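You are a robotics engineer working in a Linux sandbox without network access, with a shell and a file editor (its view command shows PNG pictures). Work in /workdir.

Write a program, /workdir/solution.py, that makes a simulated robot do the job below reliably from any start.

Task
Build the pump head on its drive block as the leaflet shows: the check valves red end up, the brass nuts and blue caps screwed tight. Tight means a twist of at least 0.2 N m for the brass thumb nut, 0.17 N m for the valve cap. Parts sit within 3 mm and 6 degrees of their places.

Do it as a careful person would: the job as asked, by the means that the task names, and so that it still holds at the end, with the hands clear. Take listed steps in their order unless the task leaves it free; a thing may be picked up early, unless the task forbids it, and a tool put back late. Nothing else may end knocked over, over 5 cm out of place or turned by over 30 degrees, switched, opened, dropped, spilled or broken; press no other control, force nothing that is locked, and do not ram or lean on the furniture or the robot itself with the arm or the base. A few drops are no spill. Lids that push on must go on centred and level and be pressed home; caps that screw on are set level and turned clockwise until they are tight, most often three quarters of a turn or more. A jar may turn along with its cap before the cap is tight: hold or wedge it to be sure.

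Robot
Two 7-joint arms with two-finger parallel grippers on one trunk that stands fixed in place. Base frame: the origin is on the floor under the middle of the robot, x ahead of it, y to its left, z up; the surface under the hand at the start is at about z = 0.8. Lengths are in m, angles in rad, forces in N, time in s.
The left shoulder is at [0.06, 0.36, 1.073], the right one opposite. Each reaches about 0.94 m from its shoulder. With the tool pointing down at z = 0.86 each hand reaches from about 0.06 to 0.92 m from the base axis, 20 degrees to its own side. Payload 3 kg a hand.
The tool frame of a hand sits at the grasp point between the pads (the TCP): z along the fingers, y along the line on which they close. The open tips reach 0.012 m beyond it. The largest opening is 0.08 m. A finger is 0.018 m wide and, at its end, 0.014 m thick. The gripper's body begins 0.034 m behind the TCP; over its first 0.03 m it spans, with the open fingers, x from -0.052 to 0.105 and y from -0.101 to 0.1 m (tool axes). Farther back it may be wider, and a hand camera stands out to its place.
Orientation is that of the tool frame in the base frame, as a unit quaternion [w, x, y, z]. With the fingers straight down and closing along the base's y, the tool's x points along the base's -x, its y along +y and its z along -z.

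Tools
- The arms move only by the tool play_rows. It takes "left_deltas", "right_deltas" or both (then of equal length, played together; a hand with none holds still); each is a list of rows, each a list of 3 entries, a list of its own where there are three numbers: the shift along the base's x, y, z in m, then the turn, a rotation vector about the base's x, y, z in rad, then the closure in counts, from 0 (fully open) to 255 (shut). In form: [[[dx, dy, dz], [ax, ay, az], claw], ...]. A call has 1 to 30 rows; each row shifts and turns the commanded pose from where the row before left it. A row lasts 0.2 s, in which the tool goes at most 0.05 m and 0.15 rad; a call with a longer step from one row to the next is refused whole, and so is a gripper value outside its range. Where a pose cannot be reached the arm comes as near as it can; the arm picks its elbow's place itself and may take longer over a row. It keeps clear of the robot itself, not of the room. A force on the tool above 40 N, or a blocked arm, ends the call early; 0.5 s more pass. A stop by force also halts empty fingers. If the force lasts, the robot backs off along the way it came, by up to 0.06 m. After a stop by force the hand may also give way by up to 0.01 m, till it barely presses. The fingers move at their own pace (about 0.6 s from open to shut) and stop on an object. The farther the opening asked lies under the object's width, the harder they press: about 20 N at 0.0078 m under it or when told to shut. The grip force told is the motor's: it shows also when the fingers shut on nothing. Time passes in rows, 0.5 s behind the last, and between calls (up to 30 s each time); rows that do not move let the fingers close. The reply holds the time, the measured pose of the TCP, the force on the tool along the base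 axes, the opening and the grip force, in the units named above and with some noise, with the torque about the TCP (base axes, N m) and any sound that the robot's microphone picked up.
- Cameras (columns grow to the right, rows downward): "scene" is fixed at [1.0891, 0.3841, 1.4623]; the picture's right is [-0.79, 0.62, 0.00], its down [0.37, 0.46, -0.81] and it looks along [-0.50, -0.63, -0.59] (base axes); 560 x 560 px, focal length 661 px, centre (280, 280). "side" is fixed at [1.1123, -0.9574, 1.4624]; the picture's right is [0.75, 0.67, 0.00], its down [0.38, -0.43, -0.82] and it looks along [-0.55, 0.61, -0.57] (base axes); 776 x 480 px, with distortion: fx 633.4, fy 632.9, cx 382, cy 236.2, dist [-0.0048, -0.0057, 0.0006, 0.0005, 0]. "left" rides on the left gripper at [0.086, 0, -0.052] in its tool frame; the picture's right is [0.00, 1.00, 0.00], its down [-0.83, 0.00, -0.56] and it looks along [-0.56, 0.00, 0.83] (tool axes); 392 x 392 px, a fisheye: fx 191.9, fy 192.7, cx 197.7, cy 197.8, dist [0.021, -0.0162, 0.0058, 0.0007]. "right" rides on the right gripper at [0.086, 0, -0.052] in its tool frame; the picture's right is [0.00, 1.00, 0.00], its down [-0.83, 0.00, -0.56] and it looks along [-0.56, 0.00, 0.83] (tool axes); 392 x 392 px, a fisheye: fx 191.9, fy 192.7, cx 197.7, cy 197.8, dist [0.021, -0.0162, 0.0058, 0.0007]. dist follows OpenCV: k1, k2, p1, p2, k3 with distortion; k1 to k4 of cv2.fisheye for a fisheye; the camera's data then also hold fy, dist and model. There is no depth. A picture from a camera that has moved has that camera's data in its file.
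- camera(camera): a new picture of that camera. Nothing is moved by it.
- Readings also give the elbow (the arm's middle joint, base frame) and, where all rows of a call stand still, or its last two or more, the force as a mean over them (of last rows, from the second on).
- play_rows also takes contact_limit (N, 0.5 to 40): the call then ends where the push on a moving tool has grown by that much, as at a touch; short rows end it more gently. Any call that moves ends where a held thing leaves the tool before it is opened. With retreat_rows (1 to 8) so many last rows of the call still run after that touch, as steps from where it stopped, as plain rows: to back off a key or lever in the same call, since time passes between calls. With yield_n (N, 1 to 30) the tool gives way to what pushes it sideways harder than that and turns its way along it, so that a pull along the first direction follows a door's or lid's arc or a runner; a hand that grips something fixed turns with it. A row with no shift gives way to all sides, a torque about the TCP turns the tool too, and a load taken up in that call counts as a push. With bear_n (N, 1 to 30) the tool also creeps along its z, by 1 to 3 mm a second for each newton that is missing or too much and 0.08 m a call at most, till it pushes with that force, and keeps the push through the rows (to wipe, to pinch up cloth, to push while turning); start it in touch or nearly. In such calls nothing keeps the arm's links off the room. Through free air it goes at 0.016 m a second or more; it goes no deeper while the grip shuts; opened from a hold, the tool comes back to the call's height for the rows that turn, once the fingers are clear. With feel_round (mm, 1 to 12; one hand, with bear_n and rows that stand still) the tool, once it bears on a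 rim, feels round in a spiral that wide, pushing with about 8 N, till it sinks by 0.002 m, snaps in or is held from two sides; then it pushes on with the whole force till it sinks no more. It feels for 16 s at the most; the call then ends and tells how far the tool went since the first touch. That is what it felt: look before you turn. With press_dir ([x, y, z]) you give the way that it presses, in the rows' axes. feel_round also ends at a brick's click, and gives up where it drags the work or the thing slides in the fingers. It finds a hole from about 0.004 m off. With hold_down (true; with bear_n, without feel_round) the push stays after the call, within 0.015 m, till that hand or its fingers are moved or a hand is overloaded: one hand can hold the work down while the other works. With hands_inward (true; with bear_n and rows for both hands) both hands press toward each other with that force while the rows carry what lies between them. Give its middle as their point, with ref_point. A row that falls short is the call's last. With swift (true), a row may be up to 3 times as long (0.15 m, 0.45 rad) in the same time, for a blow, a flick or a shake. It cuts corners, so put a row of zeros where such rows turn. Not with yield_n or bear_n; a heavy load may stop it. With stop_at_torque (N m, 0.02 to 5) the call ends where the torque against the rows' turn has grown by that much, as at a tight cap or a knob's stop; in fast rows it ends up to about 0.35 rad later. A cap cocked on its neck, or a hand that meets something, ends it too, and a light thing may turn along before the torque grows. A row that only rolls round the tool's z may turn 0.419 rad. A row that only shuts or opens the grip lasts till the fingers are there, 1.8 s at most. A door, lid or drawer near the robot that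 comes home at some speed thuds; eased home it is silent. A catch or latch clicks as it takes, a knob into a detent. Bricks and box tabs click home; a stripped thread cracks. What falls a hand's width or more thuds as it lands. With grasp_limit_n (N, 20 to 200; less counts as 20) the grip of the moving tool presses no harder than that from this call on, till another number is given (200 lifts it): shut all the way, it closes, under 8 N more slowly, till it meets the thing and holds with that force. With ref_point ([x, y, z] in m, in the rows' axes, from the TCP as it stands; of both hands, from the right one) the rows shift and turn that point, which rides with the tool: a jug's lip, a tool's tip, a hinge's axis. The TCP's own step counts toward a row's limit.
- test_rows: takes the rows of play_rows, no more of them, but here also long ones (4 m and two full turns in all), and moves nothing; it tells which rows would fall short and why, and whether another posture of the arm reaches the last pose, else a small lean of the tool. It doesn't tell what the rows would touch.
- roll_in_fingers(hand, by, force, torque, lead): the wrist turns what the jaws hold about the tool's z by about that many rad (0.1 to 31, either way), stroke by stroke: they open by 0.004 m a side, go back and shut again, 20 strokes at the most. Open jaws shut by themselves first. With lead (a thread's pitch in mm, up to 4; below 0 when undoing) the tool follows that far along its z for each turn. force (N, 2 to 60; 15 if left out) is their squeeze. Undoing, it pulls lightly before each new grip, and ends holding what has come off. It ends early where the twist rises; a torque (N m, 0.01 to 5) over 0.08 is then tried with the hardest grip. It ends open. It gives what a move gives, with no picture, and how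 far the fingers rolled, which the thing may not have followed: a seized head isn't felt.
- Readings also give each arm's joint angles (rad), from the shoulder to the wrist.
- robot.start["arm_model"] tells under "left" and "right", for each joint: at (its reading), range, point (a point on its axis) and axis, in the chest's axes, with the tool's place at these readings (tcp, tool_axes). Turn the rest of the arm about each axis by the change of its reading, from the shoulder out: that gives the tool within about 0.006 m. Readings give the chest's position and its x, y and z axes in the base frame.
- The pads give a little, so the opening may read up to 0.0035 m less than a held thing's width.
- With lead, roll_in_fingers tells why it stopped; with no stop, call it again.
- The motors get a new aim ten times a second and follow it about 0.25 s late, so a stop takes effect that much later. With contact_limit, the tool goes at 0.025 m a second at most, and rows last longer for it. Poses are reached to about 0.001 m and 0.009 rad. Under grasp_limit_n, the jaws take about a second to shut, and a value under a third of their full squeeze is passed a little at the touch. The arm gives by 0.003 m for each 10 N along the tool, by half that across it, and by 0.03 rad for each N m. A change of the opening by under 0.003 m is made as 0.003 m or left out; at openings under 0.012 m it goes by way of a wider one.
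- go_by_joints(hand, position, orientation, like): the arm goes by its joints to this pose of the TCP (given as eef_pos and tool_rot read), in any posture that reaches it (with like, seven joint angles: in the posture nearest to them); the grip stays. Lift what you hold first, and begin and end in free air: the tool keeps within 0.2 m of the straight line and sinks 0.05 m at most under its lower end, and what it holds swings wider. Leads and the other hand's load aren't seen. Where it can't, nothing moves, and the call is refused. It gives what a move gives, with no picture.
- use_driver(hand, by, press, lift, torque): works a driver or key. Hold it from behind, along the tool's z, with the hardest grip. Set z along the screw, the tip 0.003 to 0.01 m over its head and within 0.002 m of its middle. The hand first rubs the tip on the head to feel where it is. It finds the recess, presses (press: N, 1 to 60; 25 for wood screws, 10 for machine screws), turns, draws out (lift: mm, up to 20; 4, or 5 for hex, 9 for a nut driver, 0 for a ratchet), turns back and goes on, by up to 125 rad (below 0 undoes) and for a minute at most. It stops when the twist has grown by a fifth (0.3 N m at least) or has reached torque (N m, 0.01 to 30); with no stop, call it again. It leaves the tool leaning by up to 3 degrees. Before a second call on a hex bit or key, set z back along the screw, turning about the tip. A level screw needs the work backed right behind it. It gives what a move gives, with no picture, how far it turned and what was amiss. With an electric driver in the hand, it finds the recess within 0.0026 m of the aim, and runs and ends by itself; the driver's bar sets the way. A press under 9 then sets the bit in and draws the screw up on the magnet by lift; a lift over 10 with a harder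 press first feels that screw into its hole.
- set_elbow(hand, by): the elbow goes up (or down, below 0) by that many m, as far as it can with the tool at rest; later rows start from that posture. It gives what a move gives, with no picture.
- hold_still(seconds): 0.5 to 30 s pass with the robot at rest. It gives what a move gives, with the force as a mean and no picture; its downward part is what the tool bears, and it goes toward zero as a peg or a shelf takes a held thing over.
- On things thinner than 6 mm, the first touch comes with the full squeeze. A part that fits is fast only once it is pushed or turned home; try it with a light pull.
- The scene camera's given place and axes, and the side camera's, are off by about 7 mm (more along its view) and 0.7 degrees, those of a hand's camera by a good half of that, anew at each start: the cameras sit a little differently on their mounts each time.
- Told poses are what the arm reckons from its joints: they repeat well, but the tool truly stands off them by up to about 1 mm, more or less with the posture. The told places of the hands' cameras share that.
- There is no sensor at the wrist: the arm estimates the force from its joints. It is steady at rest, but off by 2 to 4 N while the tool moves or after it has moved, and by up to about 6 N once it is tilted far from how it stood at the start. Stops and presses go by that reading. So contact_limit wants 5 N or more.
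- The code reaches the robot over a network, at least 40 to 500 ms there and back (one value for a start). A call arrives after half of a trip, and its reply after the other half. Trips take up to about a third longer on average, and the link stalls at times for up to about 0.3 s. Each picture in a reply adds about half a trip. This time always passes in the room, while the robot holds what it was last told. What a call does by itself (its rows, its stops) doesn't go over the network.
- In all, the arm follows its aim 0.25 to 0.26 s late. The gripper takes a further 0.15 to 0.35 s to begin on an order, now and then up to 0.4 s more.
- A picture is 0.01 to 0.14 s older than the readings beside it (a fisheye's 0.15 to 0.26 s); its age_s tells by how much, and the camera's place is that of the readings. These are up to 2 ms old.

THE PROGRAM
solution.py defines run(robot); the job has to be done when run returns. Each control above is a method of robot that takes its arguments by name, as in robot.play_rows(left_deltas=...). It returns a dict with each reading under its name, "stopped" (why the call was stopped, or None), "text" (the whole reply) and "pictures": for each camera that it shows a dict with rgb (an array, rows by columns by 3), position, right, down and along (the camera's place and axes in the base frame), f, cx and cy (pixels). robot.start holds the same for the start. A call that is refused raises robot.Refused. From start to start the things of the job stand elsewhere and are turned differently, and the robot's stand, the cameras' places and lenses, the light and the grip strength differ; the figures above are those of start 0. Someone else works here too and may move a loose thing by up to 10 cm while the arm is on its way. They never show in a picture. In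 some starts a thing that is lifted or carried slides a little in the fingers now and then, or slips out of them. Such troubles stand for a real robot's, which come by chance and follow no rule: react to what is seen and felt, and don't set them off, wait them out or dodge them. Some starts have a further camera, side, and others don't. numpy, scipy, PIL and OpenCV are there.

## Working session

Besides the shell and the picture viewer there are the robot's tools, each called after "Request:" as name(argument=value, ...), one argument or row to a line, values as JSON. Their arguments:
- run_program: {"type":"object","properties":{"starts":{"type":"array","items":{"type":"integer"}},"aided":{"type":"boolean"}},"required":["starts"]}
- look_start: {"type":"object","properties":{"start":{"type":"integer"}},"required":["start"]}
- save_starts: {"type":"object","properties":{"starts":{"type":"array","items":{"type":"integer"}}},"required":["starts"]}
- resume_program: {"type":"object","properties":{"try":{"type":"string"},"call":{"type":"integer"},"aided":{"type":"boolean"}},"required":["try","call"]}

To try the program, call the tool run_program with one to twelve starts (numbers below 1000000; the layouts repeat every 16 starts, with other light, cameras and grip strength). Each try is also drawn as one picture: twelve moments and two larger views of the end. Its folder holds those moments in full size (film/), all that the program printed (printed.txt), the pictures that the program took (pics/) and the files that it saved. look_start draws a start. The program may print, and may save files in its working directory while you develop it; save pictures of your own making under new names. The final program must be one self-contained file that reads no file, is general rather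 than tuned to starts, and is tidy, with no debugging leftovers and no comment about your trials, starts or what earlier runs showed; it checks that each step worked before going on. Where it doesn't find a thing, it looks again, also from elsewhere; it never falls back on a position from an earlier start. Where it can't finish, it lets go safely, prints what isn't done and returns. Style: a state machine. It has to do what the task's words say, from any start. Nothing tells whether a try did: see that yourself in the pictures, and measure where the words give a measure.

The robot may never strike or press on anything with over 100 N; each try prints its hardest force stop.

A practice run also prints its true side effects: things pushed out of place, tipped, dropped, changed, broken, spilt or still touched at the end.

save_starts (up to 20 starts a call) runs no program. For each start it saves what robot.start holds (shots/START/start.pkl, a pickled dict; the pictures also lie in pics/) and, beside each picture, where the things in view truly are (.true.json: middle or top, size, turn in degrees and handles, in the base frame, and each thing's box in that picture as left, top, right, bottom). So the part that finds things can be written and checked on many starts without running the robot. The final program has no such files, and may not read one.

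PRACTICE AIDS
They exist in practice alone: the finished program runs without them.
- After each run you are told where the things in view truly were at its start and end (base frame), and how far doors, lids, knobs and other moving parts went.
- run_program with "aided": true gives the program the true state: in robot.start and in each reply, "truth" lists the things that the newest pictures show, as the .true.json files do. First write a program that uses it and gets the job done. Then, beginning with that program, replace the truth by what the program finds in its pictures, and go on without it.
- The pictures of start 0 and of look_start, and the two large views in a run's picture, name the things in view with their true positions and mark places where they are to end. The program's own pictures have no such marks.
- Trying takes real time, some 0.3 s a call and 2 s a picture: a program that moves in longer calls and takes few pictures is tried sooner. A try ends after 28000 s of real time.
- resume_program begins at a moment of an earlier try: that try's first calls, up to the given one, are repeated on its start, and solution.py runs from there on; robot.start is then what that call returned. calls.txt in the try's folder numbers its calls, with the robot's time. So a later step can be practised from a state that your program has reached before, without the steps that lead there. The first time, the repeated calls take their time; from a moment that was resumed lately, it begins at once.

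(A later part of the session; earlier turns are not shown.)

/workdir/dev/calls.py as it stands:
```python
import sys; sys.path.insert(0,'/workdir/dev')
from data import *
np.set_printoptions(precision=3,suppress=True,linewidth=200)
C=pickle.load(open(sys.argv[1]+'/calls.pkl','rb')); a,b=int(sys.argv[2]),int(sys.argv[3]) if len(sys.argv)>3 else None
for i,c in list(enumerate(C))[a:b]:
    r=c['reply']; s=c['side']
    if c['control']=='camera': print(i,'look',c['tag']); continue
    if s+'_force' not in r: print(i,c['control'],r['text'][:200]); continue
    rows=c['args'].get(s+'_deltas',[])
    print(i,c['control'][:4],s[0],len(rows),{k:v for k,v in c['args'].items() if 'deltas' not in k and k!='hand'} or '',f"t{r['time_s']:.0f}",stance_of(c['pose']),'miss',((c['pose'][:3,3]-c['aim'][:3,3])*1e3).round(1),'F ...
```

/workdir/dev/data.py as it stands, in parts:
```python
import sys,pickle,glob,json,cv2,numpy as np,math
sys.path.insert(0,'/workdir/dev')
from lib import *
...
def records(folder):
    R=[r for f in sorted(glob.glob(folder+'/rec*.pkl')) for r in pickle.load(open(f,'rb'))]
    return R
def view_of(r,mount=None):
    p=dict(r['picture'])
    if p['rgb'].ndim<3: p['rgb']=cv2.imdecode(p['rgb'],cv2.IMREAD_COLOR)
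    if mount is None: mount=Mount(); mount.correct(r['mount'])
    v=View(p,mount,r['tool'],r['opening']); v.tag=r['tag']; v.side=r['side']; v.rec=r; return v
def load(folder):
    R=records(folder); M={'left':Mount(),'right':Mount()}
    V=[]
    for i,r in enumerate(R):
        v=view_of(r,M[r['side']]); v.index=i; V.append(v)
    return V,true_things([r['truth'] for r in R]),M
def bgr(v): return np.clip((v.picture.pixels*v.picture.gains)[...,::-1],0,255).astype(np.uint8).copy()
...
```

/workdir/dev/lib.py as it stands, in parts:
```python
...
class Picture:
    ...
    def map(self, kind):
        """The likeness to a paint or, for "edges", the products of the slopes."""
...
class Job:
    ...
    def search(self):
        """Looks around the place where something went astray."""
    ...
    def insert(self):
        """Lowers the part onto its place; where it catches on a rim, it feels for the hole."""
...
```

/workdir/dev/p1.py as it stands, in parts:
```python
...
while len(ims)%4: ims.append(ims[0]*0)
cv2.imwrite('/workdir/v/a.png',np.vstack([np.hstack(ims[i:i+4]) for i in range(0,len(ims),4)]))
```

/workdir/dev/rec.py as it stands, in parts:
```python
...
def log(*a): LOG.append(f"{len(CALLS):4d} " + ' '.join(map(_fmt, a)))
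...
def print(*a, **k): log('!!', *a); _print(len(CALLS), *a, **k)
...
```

```bash
cd /workdir; awk '$1>=92 && $1<=125' runs/026_start12/log.txt | cut -c1-210; echo ...; awk '$1>=175 && $1<=215' runs/026_start12/log.txt | cut -c1-210; echo; echo 13; awk '$1>=340 && $1<=400' runs/026_start13/log.txt | cut -c1-210
```

```text
  94   between sup 0.58 #39 <true [-0.6 -0.1 -0. ] z0.806 yaw90 tilt0>
  97   hold [-0.07  0.53 -0.07] sup 0.52 w 0.0129 [#40] <true [-0.  -0.5 -0. ] z0.831 yaw90 tilt1>
  97     slide 0.52 [ 0. -0. -0.] [-0. -0. -0.]
  97 CARRY t202 piston@[0.6112 0.0056 0.831 ]/90.1 
  98 !! carry: the right arm did not get through (stopped in row 5 (right hand): the held thing left the tool; the commanded pose is now the measured one)
  98 RECOVER t204 piston@[ 0.6441 -0.0323  0.8764]/85.6 
  99 SEARCH t206 piston@[ 0.6441 -0.0323  0.8764]/85.6 
 110   measure piston holder [ 0.1 -1.   1. ] merit 0.80 [#42 #43 #44 #45] <true [-1.  1. -1.] z0.8 yaw90 tilt0>
 110   measure valve holder [-0.1 -0.2  0.7] merit 0.86 [#42 #43 #44 #45] <true [-0.5  0.4 -1.2] z0.8 yaw90 tilt0>
 110   measure link capillary [-0.4 -0.6 -0.1] merit 0.68 [#42 #43 #44 #45] <true [-0.5 -0.1 -0.3] z0.8 yaw167 tilt0>
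 110   measure piston seal [-0.4 -0.5  0.1] merit 0.75 [#42 #43 #44 #45] <true [ 0.4  0.1 -0.5] z0.8 yaw8 tilt0>
 110   measure piston seal [ 0.3 -0.5 -0.3] merit 0.76 [#42 #43 #44 #45] <true [-0.8 -0.2 -0.1] z0.8 yaw-38 tilt0>
 110   measure piston [-5.1  2.  -0. ] merit 0.13 [#42 #43 #44 #45] <true [-28.8  35.4 -70.4] z0.806 yaw79 tilt0>
 110   measure piston [-0.1 -0.5  0.3] merit 0.63 [#42 #43 #44 #45] <true [-1.   0.1 -0.3] z0.806 yaw90 tilt0>
 110   stock piston [0.57[0.61  0.005] 0.16[ 0.514 -0.178] 0.10[0.61  0.149] 0.06[0.61  0.111] 0.00[0.611 0.05 ]] <true [-34.   37.4 -70.4] z0.806 yaw79 tilt0>
 110 PLAN t222 piston@[ 0.6441 -0.0323  0.8764]/85.6 
 110 APPROACH t222 piston@[0.6104 0.0052 0.806 ]/89.9 right [0.61  0.005 0.843 4.449 0.    0.   ] spot None
 116   measure piston [ 0.1 -0.4 -0.3] merit 0.58 [#46 #47 #48] <true [-0.5  0.1  0.3] z0.806 yaw79 tilt0>
 116 PICK t233 piston@[0.6105 0.0049 0.806 ]/89.9 
 122   between sup 0.54 #49 <true [-0.5  0.1 -0. ] z0.806 yaw79 tilt0>
 125   hold [-0.11  0.19 -0.13] sup 0.52 w 0.0129 [#50] <true [-0.2 -0.3  0.1] z0.831 yaw79 tilt1>
 125     slide 0.52 [ 0.   0.1 -0.1] [ 0.1 -0.   0. ]
 125 CARRY t244 piston@[0.6102 0.0054 0.8309]/90.0 
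...
 175   insert 0.0355 -1.2000 <true [ 0.1 -0.2 -0.5] z0.835 yaw70 tilt1>
 175 LET_GO t318 piston@[ 0.6669 -0.1437  0.8355]/70.3 
 176 INSPECT t319 piston@[ 0.6668 -0.1433  0.836 ]/70.4 
 184   measure drive block [0.  0.1 0.3] merit 0.62 [#67 #68 #69] <true [-0.8 -0.2 -0.8] z0.8 yaw-65 tilt0>
 184   seated 0.6418 [ 0.0001  0.0005 -0.0009] [#67 #68 #69] <true [ -1.1   0.2 -10. ] z0.826 yaw71 tilt0>
 184 PLAN t330  
 184 APPROACH t330 wash plate@[ 0.8841 -0.4326  0.8   ]/8.7 right [ 0.863 -0.436  0.822  3.294 -0.2    0.   ] spot [ 0.82 -0.44]
 190   measure wash plate [-0.1  0.2  0.6] merit 0.79 [#70 #71 #72] <true [-0.   0.4 -0.6] z0.8 yaw9 tilt0>
 190 PICK t340 wash plate@[ 0.884  -0.4324  0.8   ]/8.7 
 196   between sup 0.66 #73 <true [-0.   0.4  0. ] z0.8 yaw9 tilt0>
 199   hold [-0.01 -0.27 -0.71] sup 0.78 w 0.032 [#74] <true [-0.  -0.1 -0.3] z0.825 yaw9 tilt0>
 199     slide 0.79 [ 0.3 -0.  -0.2] [ 0.  0. -0.]
 199 SET_DOWN t351 wash plate@[ 0.884  -0.4329  0.8253]/8.7 right [ 0.863 -0.436  0.822 -2.99  -0.2    0.   ] spot [ 0.82 -0.44]
 200 !! set_down: the right arm did not get through (stopped in row 7 (right hand): the held thing left the tool; the commanded pose is now the measured one)
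 200 RECOVER t354 wash plate@[ 0.8198 -0.4404  0.8532]/8.6 
 201 SEARCH t356 wash plate@[ 0.8198 -0.4404  0.8532]/8.6 
 212   measure wash plate [-1.7  0.3  0.5] merit 0.11 [#76 #77 #78 #79] <true [ -5.1  26.1 -46.7] z0.8 yaw-10 tilt90>
 212   measure brass thumb nut [-0.3  0.   0. ] merit 0.74 [#76 #77 #78 #79] <true [-0.4  0.5 -0.5] z0.8 yaw105 tilt0>
 212   stock wash plate [0.28[ 0.811 -0.411]] <true [ -6.8  26.4 -46.2] z0.8 yaw-10 tilt90>
 212 !! DEV skip wash plate
 212 PLAN t371  
 212 APPROACH t371 piston seal@[ 0.5256 -0.0921  0.8   ]/-0.0 right [ 0.526 -0.092  0.814  4.189  0.     0.   ] spot None

13
 343   measure brass thumb nut [ 0.1 -0.8 -0.1] merit 0.78 [#120 #121 #122] <true [ 0.9 -0.5 -0.4] z0.8 yaw2 tilt0>
 343 PICK t510 brass thumb nut@[ 0.5511 -0.3295  0.8   ]/-0.0 
 350   between sup 0.78 #123 <true [ 0.9 -0.5 -0.5] z0.8 yaw2 tilt0>
 353   hold [-0.28  0.25 -0.46] sup 0.77 w 0.0247 [#124] <true [0.5 0.4 0.1] z0.825 yaw1 tilt0>
 353     slide 0.77 [ 0.3  0.  -0.3] [-0. -0. -0.]
 353 CARRY t521 brass thumb nut@[ 0.5515 -0.3295  0.8254]/0.0 
 354 !! carry: the right arm did not get through (stopped in row 10 (right hand): the held thing left the tool; the commanded pose is now the measured one)
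 354 RECOVER t524 brass thumb nut@[ 0.6446 -0.1917  0.9255]/12.6 
 355 SEARCH t526 brass thumb nut@[ 0.6446 -0.1917  0.9255]/12.6 
 366   measure drive block [-0.2  0.6  0.9] merit 0.75 [#126 #127 #128 #129] 
 366   measure brass thumb nut [ 2.1 -7.8  0.3] merit 0.01 [#126 #127 #128 #129] 
 366   stock brass thumb nut [0.71[ 0.572 -0.271] 0.00[ 0.498 -0.337] 0.00[ 0.499 -0.313]] 
 366   stock piston [0.27[ 0.526 -0.347] 0.20[ 0.502 -0.326] 0.20[ 0.51  -0.312] 0.19[0.581 0.198] 0.17[ 0.768 -0.066] 0.12[0.581 0.135]] 
 366 PLAN t541 brass thumb nut@[ 0.6446 -0.1917  0.9255]/12.6 
 366 APPROACH t541 brass thumb nut@[ 0.5716 -0.2715  0.8   ]/0.0 right [ 0.572 -0.271  0.816  4.189  0.     0.   ] spot None
 372   measure brass thumb nut [-0.5 -0.6 -3.8] merit 0.72 [#130 #131 #132] 
 372 PICK t552 brass thumb nut@[ 0.5711 -0.2721  0.8   ]/0.0 
 377   between sup 0.30 #133 
 380   hold [-0.13  0.65 -0.15] sup 0.33 w 0.0248 [#134] <true [ 0.4  0.8 -0.3] z0.825 yaw-112 tilt180>
 380     slide 0.50 [ 0.1 -0.3  4.2] [-0.  -0.1  0. ]
 380 !! the brass thumb nut has slid in the fingers
 380 CARRY t560 brass thumb nut@[ 0.5704 -0.2716  0.8207]/0.0 
 382   hold [0.1  0.15 0.16] sup 0.52 w 0.0248 [#135] <true [0.4 0.1 4.3] z0.934 yaw-104 tilt180>
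 382     slide 0.51 [-0.2 -0.1  0.2] [-0.  0. -0.]
 384   hold [-0.01  0.07  0.1 ] sup 0.50 w 0.0248 [#136] <true [0.5 0.6 4. ] z0.934 yaw-104 tilt180>
 384     slide 0.49 [-0.1 -0.   0.3] [ 0. -0.  0.]
 386   hold [0.01 0.08 0.1 ] sup 0.50 w 0.0248 [#137] <true [1.  0.1 3.9] z0.934 yaw-104 tilt180>
 386     slide 0.50 [-0.1  0.   0.2] [0. 0. 0.]
 386   measure drive block [-0.5 -0.3  0.7] merit 0.68 [#135 #136 #137] <true [ 1.7 -0.2 -1.2] z0.8 yaw142 tilt0>
 386 INSERT t568 brass thumb nut@[ 0.653  -0.1291  0.9296]/7.5 
 390   hold [0.04 0.11 0.14] sup 0.51 w 0.0248 [#138] <true [ 0.9 -0.3  4.5] z0.913 yaw-104 tilt180>
 390     slide 0.51 [-0.1  0.   0.2] [0. 0. 0.]
 390   over sup 0.74 #138 <true [ 1.7 -0.2 -0.5] z0.8 yaw142 tilt0>
 391   insert 0.1015 0.8000 <true [ 0.8 -0.1  4. ] z0.906 yaw-104 tilt180>
 391 LET_GO t574 brass thumb nut@[ 0.6532 -0.1299  0.9015]/8.0 
 393 INSPECT t576 brass thumb nut@[ 0.6534 -0.13    0.9018]/7.7 
```

```bash
cd /workdir; grep -n -A3 " DRAG" runs/025_start2/log.txt | cut -c1-200; python3 - <<'E'
import pickle,numpy as np
C=pickle.load(open('/workdir/runs/025_start2/calls.pkl','rb'))
for i,c in enumerate(C):
    if c['tag']=='drag' and c['control']=='play_rows':
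        r=c['reply']; s=c['side']; print(i,len(c['args'][s+'_deltas']),c['pose'][:3,3].round(4),r[s+'_force'])
# weights: force after lifting
for run in ('026_start0','026_start1','026_start4'):
    C=pickle.load(open(f'/workdir/runs/{run}/calls.pkl','rb')); W={}
    for c in C:
        if c['control']=='play_rows' and c['tag'] in('carry','inspect'): W.setdefault(c['held'][0] if c['held'] else None,[]).append(c['reply'][c['side']+'_force'][2])
    print(run,{k:round(float(np.mean(v)),1) for k,v in W.items()})
E
awk '$1>=92 && $1<=146' runs/026_start13/log.txt | cut -c1-230 | head -40; grep -h -B1 "between sup 0.[01]" runs/026_start{4,13,3,8,14}/log.txt | cut -c1-140 | head -24
```

```text
69: 178 DRAG t377 wash plate@[ 0.9435 -0.4375  0.8   ]/88.6 
70- 186   measure wash plate [-0.   0.   0.8] merit 0.85 [#64 #65 #66] <true [ 0.5 -0.6 -0.8] z0.8 yaw89 tilt0>
71- 195   drag [ 0.9495 -0.4379  0.833  -0.0875  0.6     0.    ] [ 0.8598 -0.4301  0.833  -0.0875  0.3     0.    ] -0.0059 12.3000 <true [ 1.5 -0.6  0. ] z0.8 yaw89 tilt0>
72- 196   dragged 9.7000 <true [-91.5   8.4   0. ] z0.8 yaw89 tilt0>
178 1 [ 0.316  -0.7215  1.1842] [-0.9, -3.0, -0.6]
179 30 [ 0.7479 -0.4751  0.9653] [0.0, -1.8, 0.2]
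180 13 [ 0.8919 -0.3931  0.8924] [0.1, -3.2, -1.9]
182 5 [ 0.8852 -0.4727  0.8923] [1.5, -2.6, -1.7]
184 5 [ 0.9483 -0.4382  0.8919] [-1.6, -4.7, -0.2]
186 1 [ 0.9483 -0.4382  0.8919] [-1.7, -4.6, -0.1]
187 7 [ 0.9479 -0.4387  0.8475] [-1.5, -3.3, 0.1]
188 1 [ 0.9481 -0.4386  0.8432] [-2.0, -3.8, 0.4]
189 1 [ 0.9481 -0.4385  0.8401] [-0.8, -3.4, -0.3]
190 1 [ 0.9484 -0.4388  0.8368] [-1.1, -3.1, 0.1]
191 1 [ 0.9486 -0.4388  0.8333] [-0.7, -2.6, 1.8]
192 1 [ 0.9489 -0.4389  0.8333] [0.3, -3.5, 5.8]
193 1 [ 0.9488 -0.4387  0.8333] [0.0, -3.5, 6.7]
194 1 [ 0.949  -0.4388  0.8334] [-4.4, -2.8, 12.3]
195 18 [ 0.8597 -0.4308  0.8326] [3.0, -4.8, 9.7]
196 5 [ 0.8581 -0.4298  0.8661] [1.3, -2.0, 0.1]
197 3 [ 0.8597 -0.4302  0.8673] [-0.5, -3.0, 0.0]
026_start0 {'piston': -1.4, None: -0.7, 'wash plate': -1.5, 'piston seal': -0.7, 'pump head': -6.4, 'brass thumb nut': -1.5, 'check valve': -0.2, 'valve cap': -0.6, 'link capillary': -0.4}
026_start1 {'piston': -1.9, None: -1.1, 'wash plate': -2.3, 'piston seal': -1.2, 'pump head': -7.3, 'brass thumb nut': -1.6, 'check valve': -0.8, 'valve cap': -1.3, 'link capillary': -1.3}
026_start4 {'piston': 1.0, None: 0.8, 'wash plate': -0.4, 'piston seal': 1.6, 'pump head': -5.8, 'brass thumb nut': 0.6, 'check valve': 1.4, 'valve cap': 0.5, 'link capillary': 0.8}
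  93   between sup 0.57 #39 <true [ 1.3  0.4 -0. ] z0.806 yaw94 tilt0>
  96   hold [ 0.05 -0.22  0.04] sup 0.67 w 0.0128 [#40] <true [-0.1  0.2  0.6] z0.83 yaw93 tilt1>
  96     slide 0.68 [-0.  -0.   0.1] [ 0.  0. -0.]
  96 CARRY t171 piston@[0.585  0.0888 0.8304]/93.8 
  97 !! carry: the right arm did not get through (stopped in row 8 (right hand): the held thing left the tool; the commanded pose is now the measured one)
  97 RECOVER t174 piston@[ 0.658  -0.0306  0.9204]/97.1 
  98 SEARCH t176 piston@[ 0.658  -0.0306  0.9204]/97.1 
 109   measure drive block [-2.  -0.8  0.5] merit 0.65 [#42 #43 #44 #45] <true [ 1.2 -0.3 -1. ] z0.8 yaw142 tilt0>
 109   measure piston [ 4.1  1.  -0.2] merit 0.13 [#42 #43 #44 #45] <true [  19.9    6.5 -146.2] z0.797 yaw53 tilt90>
 109   stock piston [0.64[0.583 0.133] 0.23[ 0.756 -0.197] 0.16[ 0.687 -0.207] 0.15[ 0.655 -0.214] 0.12[0.586 0.09 ] 0.00[0.581 0.194]] <true [  24.     7.5 -146.4] z0.797 yaw53 tilt90>
 109 PLAN t189 piston@[ 0.658  -0.0306  0.9204]/97.1 
 109 APPROACH t189 piston@[0.5838 0.1344 0.806 ]/93.6 right [0.584 0.134 0.843 4.776 0.    0.   ] spot None
 115   measure piston [-1.2 -1.   0. ] merit 0.65 [#46 #47 #48] <true [ 1.3  0.6 -0. ] z0.806 yaw93 tilt0>
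 115 PICK t200 piston@[0.5827 0.1334 0.806 ]/93.6 
 122   between sup 0.72 #49 <true [ 1.3  0.6 -0. ] z0.806 yaw93 tilt0>
 125   hold [ 0.11 -0.08  0.12] sup 0.67 w 0.0128 [#50] <true [0.1 0.6 0.5] z0.831 yaw93 tilt1>
 125     slide 0.66 [-0.1 -0.   0.2] [-0.  0. -0.]
 125 CARRY t210 piston@[0.5829 0.1335 0.8305]/93.7 
 127   hold [0.09 0.42 0.21] sup 0.72 w 0.0128 [#51] <true [ 0.  -0.4 -0.7] z0.929 yaw72 tilt1>
 127     slide 0.71 [-0.2 -0.   0.3] [-0.  0.  0.]
 129   hold [0.12 0.11 0.17] sup 0.65 w 0.0128 [#52] <true [ 0.4  0.4 -0.2] z0.93 yaw72 tilt1>
 129     slide 0.64 [-0.1  0.   0.3] [ 0. -0.  0.]
 131   hold [-0.02  0.31 -0.02] sup 0.64 w 0.0128 [#53] <true [ 0.5 -0.2  0.1] z0.93 yaw72 tilt1>
 131     slide 0.57 [ 0.  -0.   0.5] [-0. -0. -0.]
 131   measure drive block [-0.5 -0.1  0.1] merit 0.67 [#51 #52 #53] <true [ 1.3 -0.1 -0.6] z0.8 yaw142 tilt0>
 131 INSERT t218 piston@[ 0.6205 -0.1039  0.9299]/82.5 
 135   hold [0.09 0.1  0.1 ] sup 0.64 w 0.0128 [#54] <true [ 0.3  0.5 -0.2] z0.854 yaw73 tilt0>
 135     slide 0.60 [-0.  -0.   0.4] [-0. -0.  0.]
 135   over sup 0.67 #54 <true [ 1.3 -0.1 -0.5] z0.8 yaw142 tilt0>
 136   insert 0.0355 0.8000 <true [-0.   0.2 -0.5] z0.835 yaw73 tilt0>
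 136 LET_GO t226 piston@[ 0.6201 -0.1041  0.8355]/82.8 
 137 INSPECT t227 piston@[ 0.6195 -0.1041  0.836 ]/82.7 
 145   measure drive block [-0.2  0.1  0.5] merit 0.70 [#55 #56 #57] <true [ 1.2 -0.  -1. ] z0.8 yaw142 tilt0>
 145   seated 0.7115 [-0.0002 -0.0002 -0.0003] [#55 #56 #57] <true [  1.3   0.1 -10. ] z0.826 yaw72 tilt0>
 145 !! DEV skip piston
 145 PLAN t237  
 145 APPROACH t237 wash plate@[ 0.7034 -0.2421  0.8   ]/9.0 right [ 0.703 -0.242  0.822  3.298  0.     0.   ] spot None
 192 PICK t350 piston seal@[ 0.4651 -0.1749  0.8   ]/-0.0 
 198   between sup 0.00 #75 <true [-69.1 -64.1  -0.4] z0.8 yaw-36 tilt0>
--
 188 PICK t298 piston seal@[0.4979 0.1969 0.8   ]/0.0 
 196   between sup 0.01 #73 <true [-54.9 -57.9  -0.4] z0.8 yaw176 tilt0>
--
 198 PICK t446 brass thumb nut@[ 0.4759 -0.1255  0.8   ]/-0.0 
 204   between sup 0.00 #79 <true [52.1 69.5 -0.5] z0.8 yaw-154 tilt0>
--
 223 PICK t503 brass thumb nut@[ 0.5278 -0.0566  0.8   ]/0.0 
 228   between sup 0.00 #88 <true [ 0.2  0.6 -0.5] z0.8 yaw-154 tilt0>
--
 247 PICK t550 brass thumb nut@[ 0.5278 -0.0565  0.8   ]/0.0 
 253   between sup 0.00 #97 <true [ 0.2  0.5 -0.5] z0.8 yaw-154 tilt0>
--
 271 PICK t596 brass thumb nut@[ 0.5276 -0.0564  0.8   ]/0.0 
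 279   between sup 0.00 #106 <true [ 0.4  0.4 -0.5] z0.8 yaw-154 tilt0>
--
 297 PICK t646 brass thumb nut@[ 0.5277 -0.0564  0.8   ]/0.0 
 304   between sup 0.00 #115 <true [ 0.3  0.4 -0.5] z0.8 yaw-154 tilt0>
--
 322 PICK t696 brass thumb nut@[ 0.5278 -0.0564  0.8   ]/0.0 
 328   between sup 0.00 #124 <true [ 0.2  0.4 -0.5] z0.8 yaw-154 tilt0>
--
```

```bash
cd /workdir; cat dev/show.py; cat > dev/v1.py <<'E'
import sys; sys.path.insert(0,'/workdir/dev')
from data import *
ims=[]
for a in sys.argv[1:]:
    run,idx=a.split(':'); R=records('/workdir/runs/'+run)
    for i in map(int,idx.split(',')):
        im=cv2.resize(bgr(view_of(R[i])),None,fx=1.25,fy=1.25); cv2.putText(im,f'{run[4:]} {i}',(5,15),0,.5,(0,255,255),1); ims.append(im)
while len(ims)%3: ims.append(ims[0]*0)
cv2.imwrite('/workdir/v/a.png',np.vstack([np.hstack(ims[i:i+3]) for i in range(0,len(ims),3)]))
E
python3 dev/v1.py 026_start11:116,118,121 026_start12:76,78 026_start13:132
```

```text
import pickle,cv2,numpy as np
def undist(p,c3=None,f=700,W=640,H=480):
    """pinhole view looking at world point c3"""
    Rc=np.array([p['right'],p['down'],p['along']])
    a=Rc@(np.array(c3)-p['position']); a/=np.linalg.norm(a)
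    r=np.cross([0,1,0],a); r/=np.linalg.norm(r); d=np.cross(a,r)
    K=np.array([[p['f'],0,p['cx']],[0,p['fy'],p['cy']],[0,0,1]])
    N=np.array([[f,0,W/2],[0,f,H/2],[0,0,1.]])
    m1,m2=cv2.fisheye.initUndistortRectifyMap(K,p['dist'],np.array([r,d,a]),N,(W,H),cv2.CV_32FC1)
    return cv2.remap(np.ascontiguousarray(p['rgb'][...,::-1]),m1,m2,cv2.INTER_CUBIC)
def grid(ims,n):
    while len(ims)%n: ims.append(np.zeros_like(ims[0]))
    return np.vstack([np.hstack(ims[i:i+n]) for i in range(0,len(ims),n)])
```

View /workdir/v/a.png

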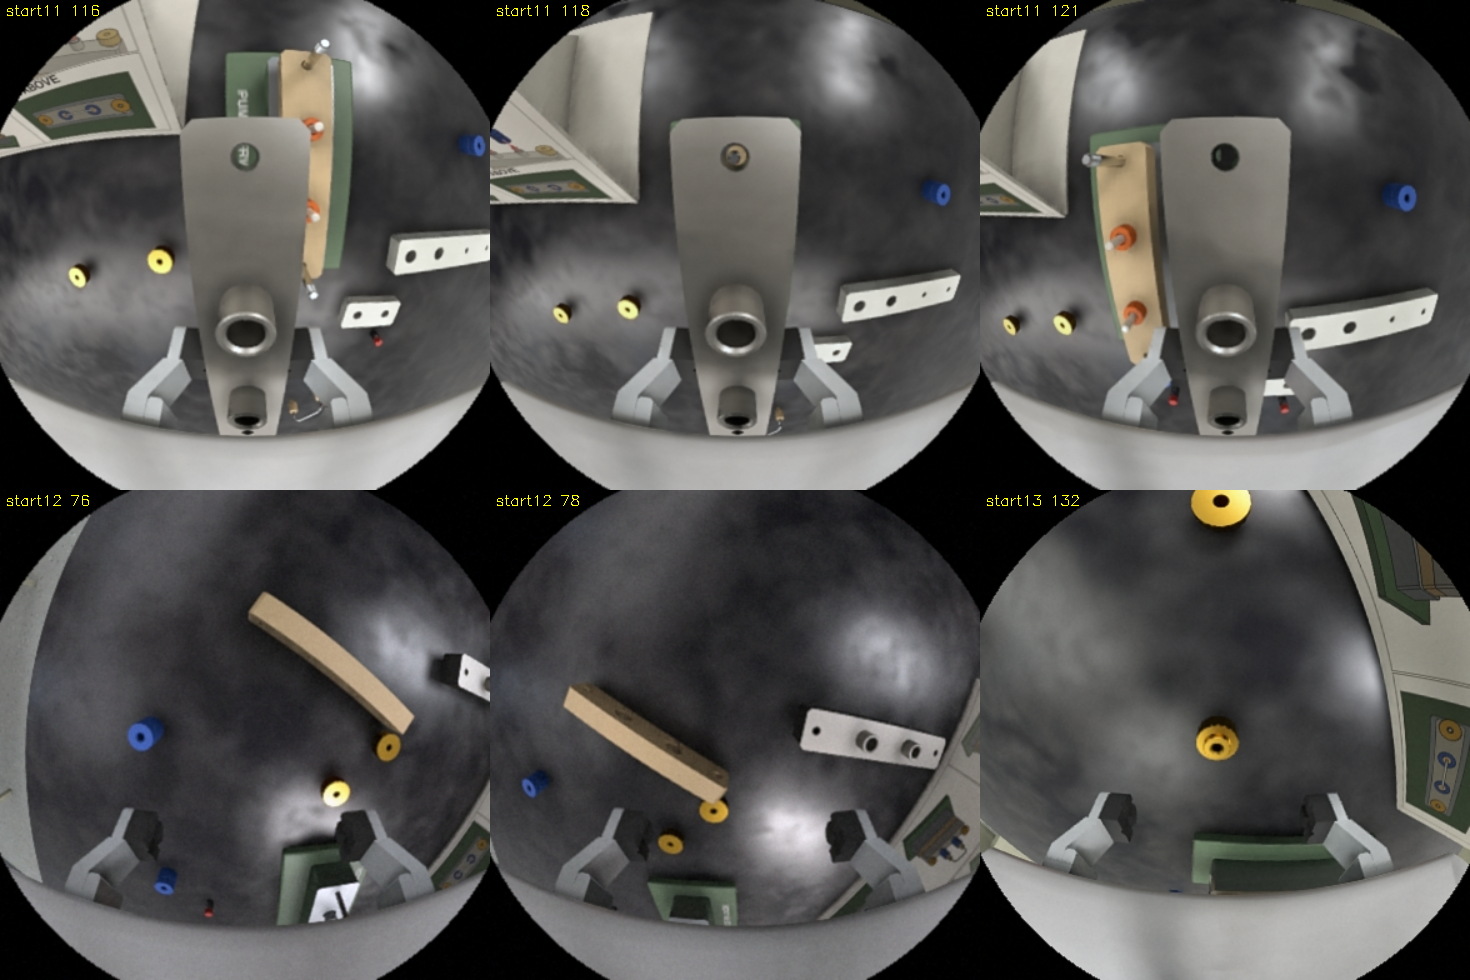

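```bash
cd /workdir; python3 - <<'E'
import pickle,numpy as np,sys
sys.path.insert(0,'dev')
for run in ('026_start5','026_start13'):
    C=pickle.load(open(f'/workdir/runs/{run}/calls.pkl','rb'))
    for i,c in enumerate(C):
        st=c['reply'].get('stopped') or ''
        if 'limit' in st and 'passed' in st: print(run,i,c['tag'],st[:110])
E
python3 dev/calls.py runs/026_start5 464 490 | cut -c1-190; awk '$1>=393 && $1<=760' runs/026_start13/log.txt | grep -v "stroke\|sector" | cut -c1-170 | head -50
```

```text
026_start5 483 tighten stopped in row 12 (right hand): the force on the tool passed its limit at 43 N (the readings are from after th
026_start13 424 tighten stopped in row 21 (right hand): the force on the tool passed its limit at 62 N (the readings are from after th
026_start13 515 tighten stopped in row 20 (right hand): the force on the tool passed its limit at 59 N (the readings are from after th
026_start13 567 tighten stopped in row 20 (right hand): the force on the tool passed its limit at 71 N (the readings are from after th
464 play r 1  t842 [ 0.67  -0.197  0.933 -0.595  0.005 -0.003] miss [ 0.5 -0.2 -0.6] F [-1.0, 2.4, -3.2] w 0.0332 q  
465 play r 1  t844 [ 0.67  -0.197  0.933 -0.595  0.005 -0.003] miss [ 0.5 -0.2 -0.6] F [-1.0, 2.5, -3.2] w 0.0161 q  
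466 play r 1  t845 [ 0.67  -0.197  0.933 -0.595  0.005 -0.003] miss [ 0.5 -0.2 -0.6] F [-1.0, 2.5, -3.2] w 0.0161 q  
467 play r 2  t846 [ 0.669 -0.198  0.934 -0.593 -0.004  0.005] miss [-0.9 -0.2  0.3] F [-1.8, 2.7, -1.7] w 0.0161 q  
468 play r 2  t847 [ 0.67  -0.197  0.934 -0.593 -0.001 -0.002] miss [0.7 0.  0.4] F [-1.8, 1.9, -2.6] w 0.0161 q  
469 play r 1  t848 [ 0.67  -0.197  0.93  -0.593 -0.001 -0.002] miss [ 0.2  0.1 -3.4] F [-2.3, 2.1, -1.4] w 0.0161 q  
470 play r 1  t849 [ 0.67  -0.197  0.927 -0.593 -0.001 -0.002] miss [ 0.4  0.3 -3.3] F [-2.0, 2.9, -1.9] w 0.0161 q  
471 play r 1  t850 [ 0.67  -0.197  0.925 -0.593 -0.001 -0.002] miss [ 0.6  0.2 -1.6] F [-4.0, 2.2, 2.7] w 0.0158 q  
472 play r 1  t851 [ 0.67  -0.197  0.925 -0.593  0.001 -0.002] miss [0.7 0.3 2. ] F [-5.6, 1.6, 8.2] w 0.0158 q  
473 play r 1  t852 [ 0.671 -0.197  0.925 -0.593  0.001 -0.002] miss [0.8 0.4 5.6] F [-8.6, 0.8, 16.1] w 0.0161 q  
474 play r 1  t853 [ 0.671 -0.197  0.925 -0.593 -0.001 -0.004] miss [0.8 0.4 9.3] F [-10.3, 0.0, 21.6] w 0.0161 q  
475 play r 1  t854 [ 0.671 -0.197  0.925 -0.593 -0.001 -0.004] miss [ 0.8  0.4 12.3] F [-11.0, -0.4, 23.5] w 0.0161 q  
476 play r 1  t855 [ 0.671 -0.197  0.925 -0.593  0.001 -0.004] miss [ 0.8  0.4 13.6] F [-11.0, -0.5, 24.7] w 0.0161 q  
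477 play r 20 {'stop_at_torque': 0.23} t858 [ 0.673 -0.199  0.925 -0.981  0.004  0.   ] miss [ 2.8 -2.2 14.5] F [-0.7, 1.7, -2.3] w 0.0161 q  stopped in row 7 (right hand): the torque grew b
478 play r 1  t859 [ 0.673 -0.2    0.925 -0.983  0.004  0.   ] miss [ 0.6 -0.4  0. ] F [-3.2, 0.6, 5.4] w 0.0164 q  
479 play r 1  t860 [ 0.673 -0.2    0.925 -0.983  0.004  0.   ] miss [ 0.8 -0.3  3.6] F [-4.9, -0.2, 10.9] w 0.017 q  
480 play r 1  t861 [ 0.673 -0.2    0.925 -0.983  0.004  0.   ] miss [ 0.9 -0.2  7.3] F [-7.5, -1.2, 18.4] w 0.017 q  
481 play r 1  t862 [ 0.673 -0.2    0.925 -0.983  0.004  0.   ] miss [ 0.9 -0.2 10.9] F [-9.1, -1.8, 22.3] w 0.017 q  
482 play r 1  t863 [ 0.674 -0.2    0.925 -0.983  0.004 -0.003] miss [ 1.  -0.1 13.2] F [-9.6, -2.0, 24.2] w 0.0174 q  
483 play r 15  t866 [ 0.674 -0.206  0.925 -1.692  0.01  -0.004] miss [ 1.7 -6.4 14.4] F [1.2, 1.5, 2.3] w 0.0282 q  stopped in row 12 (right hand): the force on the tool passed its limit at 
484 play r 6  t868 [ 0.674 -0.206  0.975 -1.695  0.011 -0.002] miss [-0.4 -0.3 49.6] F [-0.7, 1.0, -1.6] w 0.0164 q  
485 play r 1  t870 [ 0.674 -0.206  0.975 -1.695  0.011 -0.002] miss [-0.4 -0.2 -0.6] F [-0.7, 1.1, -1.6] w 0.0797 q  
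486 play r 6  t872 [ 0.678 -0.132  0.924 -1.693  0.299  0.004] miss [  3.5  74.3 -50.8] F [-2.0, 3.5, -2.4] w 0.0797 q  
487 look search
488 play r 10  t876 [ 0.75  -0.078  0.924 -1.953  0.296  0.004] miss [72.5 52.5 -0.8] F [-2.0, 2.1, 0.4] w 0.0797 q  
489 look search
 393 INSPECT t576 brass thumb nut@[ 0.6534 -0.13    0.9018]/7.7 
 401   measure drive block [-0.3  0.5  0. ] merit 0.78 [#139 #140 #141] <true [ 2.  -0.6 -0.5] z0.8 yaw142 tilt0>
 401   seated 0.6580 [ 0.0005 -0.0001 -0.0049] [#139 #140 #141] <true [ 1.  -0.3 -5.3] z0.896 yaw-172 tilt180>
 401 SCREW t585 brass thumb nut@[ 0.653  -0.1297  0.8911]/7.5 
 412 TIGHTEN t604 brass thumb nut@[ 0.653  -0.1297  0.8911]/7.5 
 425   twist -0.0002 3.1000 False <true [ 1.  -0.3 -0.3] z0.896 yaw-65 tilt180>
 425   twisted 3.1000 <true [ 1.  -0.3 -0.3] z0.896 yaw-65 tilt180>
 426 SCREW t621 brass thumb nut@[ 0.653  -0.1297  0.8958]/7.5 
 437 TIGHTEN t637 brass thumb nut@[ 0.653  -0.1297  0.8958]/7.5 
 454   twist -0.0051 22.7000 False <true [2.  0.7 4.6] z0.896 yaw-5 tilt180>
 454   twisted 22.7000 <true [2.  0.7 4.6] z0.896 yaw-5 tilt180>
 455 SCREW t661 brass thumb nut@[ 0.653  -0.1297  0.8909]/7.5 
 466 TIGHTEN t677 brass thumb nut@[ 0.653  -0.1297  0.8909]/7.5 
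 480   twist 0.0000 17.5000 False <true [ 1.  -0.3 -0.5] z0.896 yaw108 tilt180>
 480   twisted 17.5000 <true [ 1.  -0.3 -0.5] z0.896 yaw108 tilt180>
 481 INSPECT t696 brass thumb nut@[ 0.653  -0.1297  0.896 ]/7.5 
 489   measure drive block [ 0.  -0.   0.2] merit 0.79 [#142 #143 #144] <true [ 1.9 -0.6 -0.7] z0.8 yaw142 tilt0>
 489   seated 0.6740 [-0.0001  0.     -0.0046] [#142 #143 #144] <true [ 1.  -0.1  0.5] z0.896 yaw108 tilt180>
 489 SCREW t706 brass thumb nut@[ 0.653  -0.1299  0.8914]/7.5 
 500 TIGHTEN t725 brass thumb nut@[ 0.653  -0.1299  0.8914]/7.5 
 516   twist 0.0000 5.3000 False <true [ 1.  -0.1 -0.5] z0.896 yaw-141 tilt180>
 516   twisted 5.3000 <true [ 1.  -0.1 -0.5] z0.896 yaw-141 tilt180>
 517 SCREW t745 brass thumb nut@[ 0.653  -0.1299  0.896 ]/7.5 
 528 TIGHTEN t761 brass thumb nut@[ 0.653  -0.1299  0.896 ]/7.5 
 541   twist -0.0003 23.3000 False <true [ 1.  -0.1 -0.2] z0.896 yaw-33 tilt180>
 541   twisted 23.3000 <true [ 1.  -0.1 -0.2] z0.896 yaw-33 tilt180>
 542 SCREW t781 brass thumb nut@[ 0.653  -0.1299  0.8957]/7.5 
 553 TIGHTEN t797 brass thumb nut@[ 0.653  -0.1299  0.8957]/7.5 
 568   twist -0.0002 4.2000 False <true [ 1.  -0.1  0.7] z0.896 yaw73 tilt180>
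 568   twisted 4.2000 <true [ 1.  -0.1  0.7] z0.896 yaw73 tilt180>
 569 INSPECT t816 brass thumb nut@[ 0.653  -0.1299  0.8958]/7.5 
 577   measure drive block [-0.1 -0.  -0.1] merit 0.77 [#145 #146 #147] <true [ 2.  -0.5 -0.4] z0.8 yaw142 tilt0>
 577   seated 0.6497 [ 0.0001 -0.0003 -0.0048] [#145 #146 #147] <true [ 1.1 -0.1  0.7] z0.896 yaw73 tilt180>
 577 PLAN t826  
 577 APPROACH t826 brass thumb nut@[ 0.5034 -0.3802  0.8   ]/0.0 right [ 0.503 -0.38   0.816  6.021  0.     0.   ] spot None
 583   measure brass thumb nut [ 0.2 -0.6  0.3] merit 0.67 [#148 #149 #150] <true [ 1.4 -0.1 -0.8] z0.8 yaw52 tilt0>
 583 PICK t839 brass thumb nut@[ 0.5036 -0.3809  0.8   ]/0.0 
 589   between sup 0.79 #151 <true [ 1.4 -0.1 -0.5] z0.8 yaw52 tilt0>
 592   hold [0.03 0.15 0.04] sup 0.76 w 0.0251 [#152] <true [ 1.6 -0.5 -0.3] z0.825 yaw52 tilt0>
 592     slide 0.76 [-0. -0.  0.] [-0.  0. -0.]
 592 CARRY t848 brass thumb nut@[ 0.5034 -0.3815  0.8248]/0.1 
 594   hold [ 0.02  0.02 -0.  ] sup 0.78 w 0.0251 [#153] <true [-0.2 -0.5  0.2] z0.93 yaw-46 tilt0>
 594     slide 0.78 [ 0.  0. -0.] [ 0.  0. -0.]
 596   hold [ 0.   -0.05  0.02] sup 0.79 w 0.0251 [#154] <true [ 0.3 -0.4  0.2] z0.93 yaw-46 tilt0>
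 596     slide 0.79 [-0. -0.  0.] [-0. -0. -0.]
 598   hold [-0.01 -0.01  0.02] sup 0.77 w 0.0251 [#155] <true [ 0.7 -0.5 -0.2] z0.931 yaw-46 tilt0>
 598     slide 0.77 [-0. -0.  0.] [-0. -0. -0.]
 598   measure drive block [ 0.7 -0.4 -0.2] merit 0.66 [#153 #154 #155] <true [ 1.1 -0.2 -0.3] z0.8 yaw142 tilt0>
 598 INSERT t858 brass thumb nut@[ 0.5443 -0.0476  0.9307]/-97.6 
 602   hold [-0.01  0.03  0.07] sup 0.79 w 0.0251 [#156] <true [ 0.3 -0.5  0.3] z0.909 yaw-46 tilt0>
```

```bash
cd /workdir; grep -h "  twist \|  twisted\|  push \|felt" runs/026_start{0,1,4,5,6}/log.txt | sed 's/<true \[.*\] / /' | cut -c1-70 | paste - - | head -70; python3 - <<'E'
import re,glob,numpy as np
D={}
for f in glob.glob('/workdir/runs/02[56]_start*/log.txt'):
    for l in open(f):
        m=re.search(r'measure ([a-z ]+) \[(.*?)\] merit ([\d.]+)',l)
        if m and float(m[3])>0.42 and m[1]!='junk': D.setdefault(m[1],[]).append((float(m[2].split()[2]),float(m[3])))
for k,v in D.items():
    v=np.array(v); print(k,len(v),'dz',np.percentile(v[:,0],[0,2,50,98,100]).round(1),'merit',np.percentile(v[:,1],[0,5,50]).round(2))
E
```

```text
 425   twist -0.0000 0.7000 True  z0.896 yaw6 tilt0>	 430   twisted 25.2000  z0.896 yaw5 tilt0>
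 457   twist 0.0001 1.2000 True  z0.896 yaw4 tilt0>	 462   twisted 25.2000  z0.896 yaw-6 tilt0>
 591   twist 0.0003 0.2000 True  z0.896 yaw-86 tilt0>	 596   twisted 24.1000  z0.896 yaw-100 tilt0>
 628   twist 0.0001 2.1000 True  z0.896 yaw-100 tilt0>	 633   twisted 22.8000  z0.896 yaw-108 tilt0>
 803   twist 0.0004 3.9000 True  z0.904 yaw-37 tilt0>	 808   twisted 22.6000  z0.904 yaw-37 tilt0>
 837   twist 0.0002 2.0000 True  z0.904 yaw-38 tilt0>	 842   twisted 26.6000  z0.904 yaw-38 tilt0>
 942   twist 0.0001 1.6000 True  z0.904 yaw-178 tilt0>	 947   twisted 25.6000  z0.904 yaw180 tilt0>
 973   twist 0.0002 3.9000 True  z0.904 yaw177 tilt0>	 978   twisted 26.8000  z0.904 yaw177 tilt0>
1038   push 0.0001 31.7000  z0.922 yaw93 tilt0>	 487   twist 0.0001 2.7000 True  z0.896 yaw65 tilt0>
 492   twisted 25.7000  z0.896 yaw57 tilt0>	 518   twist -0.0000 1.7000 True  z0.896 yaw56 tilt0>
 524   twisted 25.5000  z0.896 yaw52 tilt0>	 653   twist 0.0001 1.4000 True  z0.896 yaw68 tilt0>
 658   twisted 25.9000  z0.896 yaw66 tilt0>	 685   twist 0.0003 0.2000 True  z0.896 yaw65 tilt0>
 691   twisted 25.6000  z0.896 yaw63 tilt0>	 865   twist 0.0002 1.4000 True  z0.904 yaw96 tilt0>
 871   twisted 27.0000  z0.904 yaw95 tilt0>	 896   twist 0.0002 2.4000 True  z0.904 yaw86 tilt0>
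 902   twisted 27.5000  z0.904 yaw86 tilt0>	1027   twist 0.0001 -0.1000 True  z0.904 yaw-144 tilt0>
1033   twisted 26.5000  z0.904 yaw-145 tilt0>	1059   twist 0.0002 -0.7000 True  z0.904 yaw-153 tilt0>
1064   twisted 25.0000  z0.904 yaw-153 tilt0>	1123   push -0.0003 30.9000  z0.922 yaw112 tilt0>
 455   twist 0.0005 1.8000 True  z0.896 yaw44 tilt0>	 460   twisted 24.7000  z0.896 yaw41 tilt0>
 492   twist 0.0003 24.4000 False  z0.896 yaw38 tilt0>	 492   twisted 24.4000  z0.896 yaw38 tilt0>
 524   twist 0.0004 1.8000 True  z0.896 yaw38 tilt0>	 529   twisted 25.6000  z0.896 yaw36 tilt0>
 672   twist 0.0004 0.9000 True  z0.896 yaw-21 tilt0>	 677   twisted 27.0000  z0.896 yaw-26 tilt0>
 707   twist 0.0003 2.9000 True  z0.896 yaw-29 tilt0>	 712   twisted 25.1000  z0.896 yaw-30 tilt0>
 881   twist 0.0004 1.9000 True  z0.904 yaw-154 tilt0>	 886   twisted 25.4000  z0.904 yaw-154 tilt0>
 916   twist 0.0004 1.7000 True  z0.904 yaw-156 tilt0>	 921   twisted 27.6000  z0.904 yaw-156 tilt0>
1036   twist 0.0004 2.2000 True  z0.904 yaw149 tilt0>	1041   twisted 24.8000  z0.904 yaw149 tilt0>
1071   twist 0.0003 1.2000 True  z0.904 yaw147 tilt0>	1075   twisted 25.5000  z0.904 yaw147 tilt0>
1136   push 0.0002 30.3000  z0.922 yaw-91 tilt1>	 444   twist -0.0000 -1.2000 True  z0.896 yaw173 tilt0>
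 450   twisted 26.0000  z0.896 yaw168 tilt0>	 478   twist -0.0001 -2.3000 True  z0.896 yaw166 tilt0>
 530   twist -0.0003 1.7000 True  z0.896 yaw162 tilt0>	 535   twisted 24.3000  z0.896 yaw159 tilt0>
 684   twist 0.0000 -1.5000 True  z0.896 yaw164 tilt0>	 690   twisted 25.3000  z0.896 yaw155 tilt0>
 718   twist -0.0001 4.7000 True  z0.896 yaw154 tilt0>	 724   twisted 21.8000  z0.896 yaw145 tilt0>
 924   twist -0.0001 -1.3000 True  z0.904 yaw-9 tilt0>	 930   twisted 24.3000  z0.904 yaw-12 tilt0>
 957   twist -0.0000 -1.2000 True  z0.904 yaw-13 tilt0>	 963   twisted 27.1000  z0.904 yaw-13 tilt0>
1086   twist -0.0001 1.1000 True  z0.904 yaw-108 tilt0>	1092   twisted 27.8000  z0.904 yaw-109 tilt0>
1118   twist 0.0000 0.5000 True  z0.904 yaw-112 tilt0>	1124   twisted 24.2000  z0.904 yaw-112 tilt0>
1211   push -0.0003 30.9000  z0.922 yaw-91 tilt1>	 457   twist -0.0008 3.0000 True  z0.896 yaw159 tilt0>
 463   twisted 25.6000  z0.896 yaw155 tilt0>	 490   twist -0.0009 2.1000 True  z0.896 yaw154 tilt0>
 496   twisted 25.5000  z0.896 yaw151 tilt0>	 626   twist -0.0008 23.1000 False  z0.896 yaw87 tilt0>
 626   twisted 23.1000  z0.896 yaw87 tilt0>	 652   twist -0.0008 5.4000 True  z0.896 yaw86 tilt0>
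 657   twisted 23.7000  z0.896 yaw81 tilt0>	 858   twist -0.0010 3.5000 True  z0.904 yaw107 tilt0>
 864   twisted 23.0000  z0.904 yaw107 tilt0>	 893   twist -0.0007 3.4000 True  z0.904 yaw105 tilt0>
 899   twisted 24.2000  z0.904 yaw105 tilt0>	 957   felt 0.1097 0.7000  z0.908 yaw104 tilt0>
1022   twist -0.0007 21.4000 False  z0.904 yaw80 tilt0>	1022   twisted 21.4000  z0.904 yaw80 tilt0>
1047   twist -0.0007 23.0000 False  z0.904 yaw78 tilt0>	1047   twisted 23.0000  z0.904 yaw78 tilt0>
1072   twist -0.0008 2.8000 True  z0.904 yaw77 tilt0>	1078   twisted 24.8000  z0.904 yaw77 tilt0>
1139   push -0.0011 31.4000  z0.922 yaw-91 tilt0>	
drive block 309 dz [-0.9 -0.6  0.1  0.8  1.2] merit [0.43 0.49 0.7 ]
piston 36 dz [-1.  -0.8 -0.2  0.4  0.7] merit [0.54 0.56 0.64]
wash plate 29 dz [0.4 0.5 0.7 0.9 1. ] merit [0.77 0.78 0.82]
piston seal 39 dz [-0.3 -0.3  0.   0.5  0.5] merit [0.52 0.73 0.79]
pump head 44 dz [0.1 0.1 0.5 0.8 0.8] merit [0.69 0.7  0.74]
brass thumb nut 84 dz [-3.8 -0.5  0.   3.1  3.3] merit [0.57 0.59 0.77]
check valve 29 dz [-0.6 -0.5 -0.2  0.2  0.2] merit [0.69 0.71 0.75]
valve cap 41 dz [-0.6 -0.6 -0.1  0.3  0.3] merit [0.71 0.72 0.76]
link capillary 14 dz [-0.5 -0.4  0.1  0.4  0.4] merit [0.68 0.69 0.73]
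piston holder 19 dz [0.3 0.5 1.3 1.5 1.5] merit [0.65 0.72 0.76]
valve holder 2 dz [0.7 0.7 0.9 1.1 1.1] merit [0.86 0.86 0.86]
```

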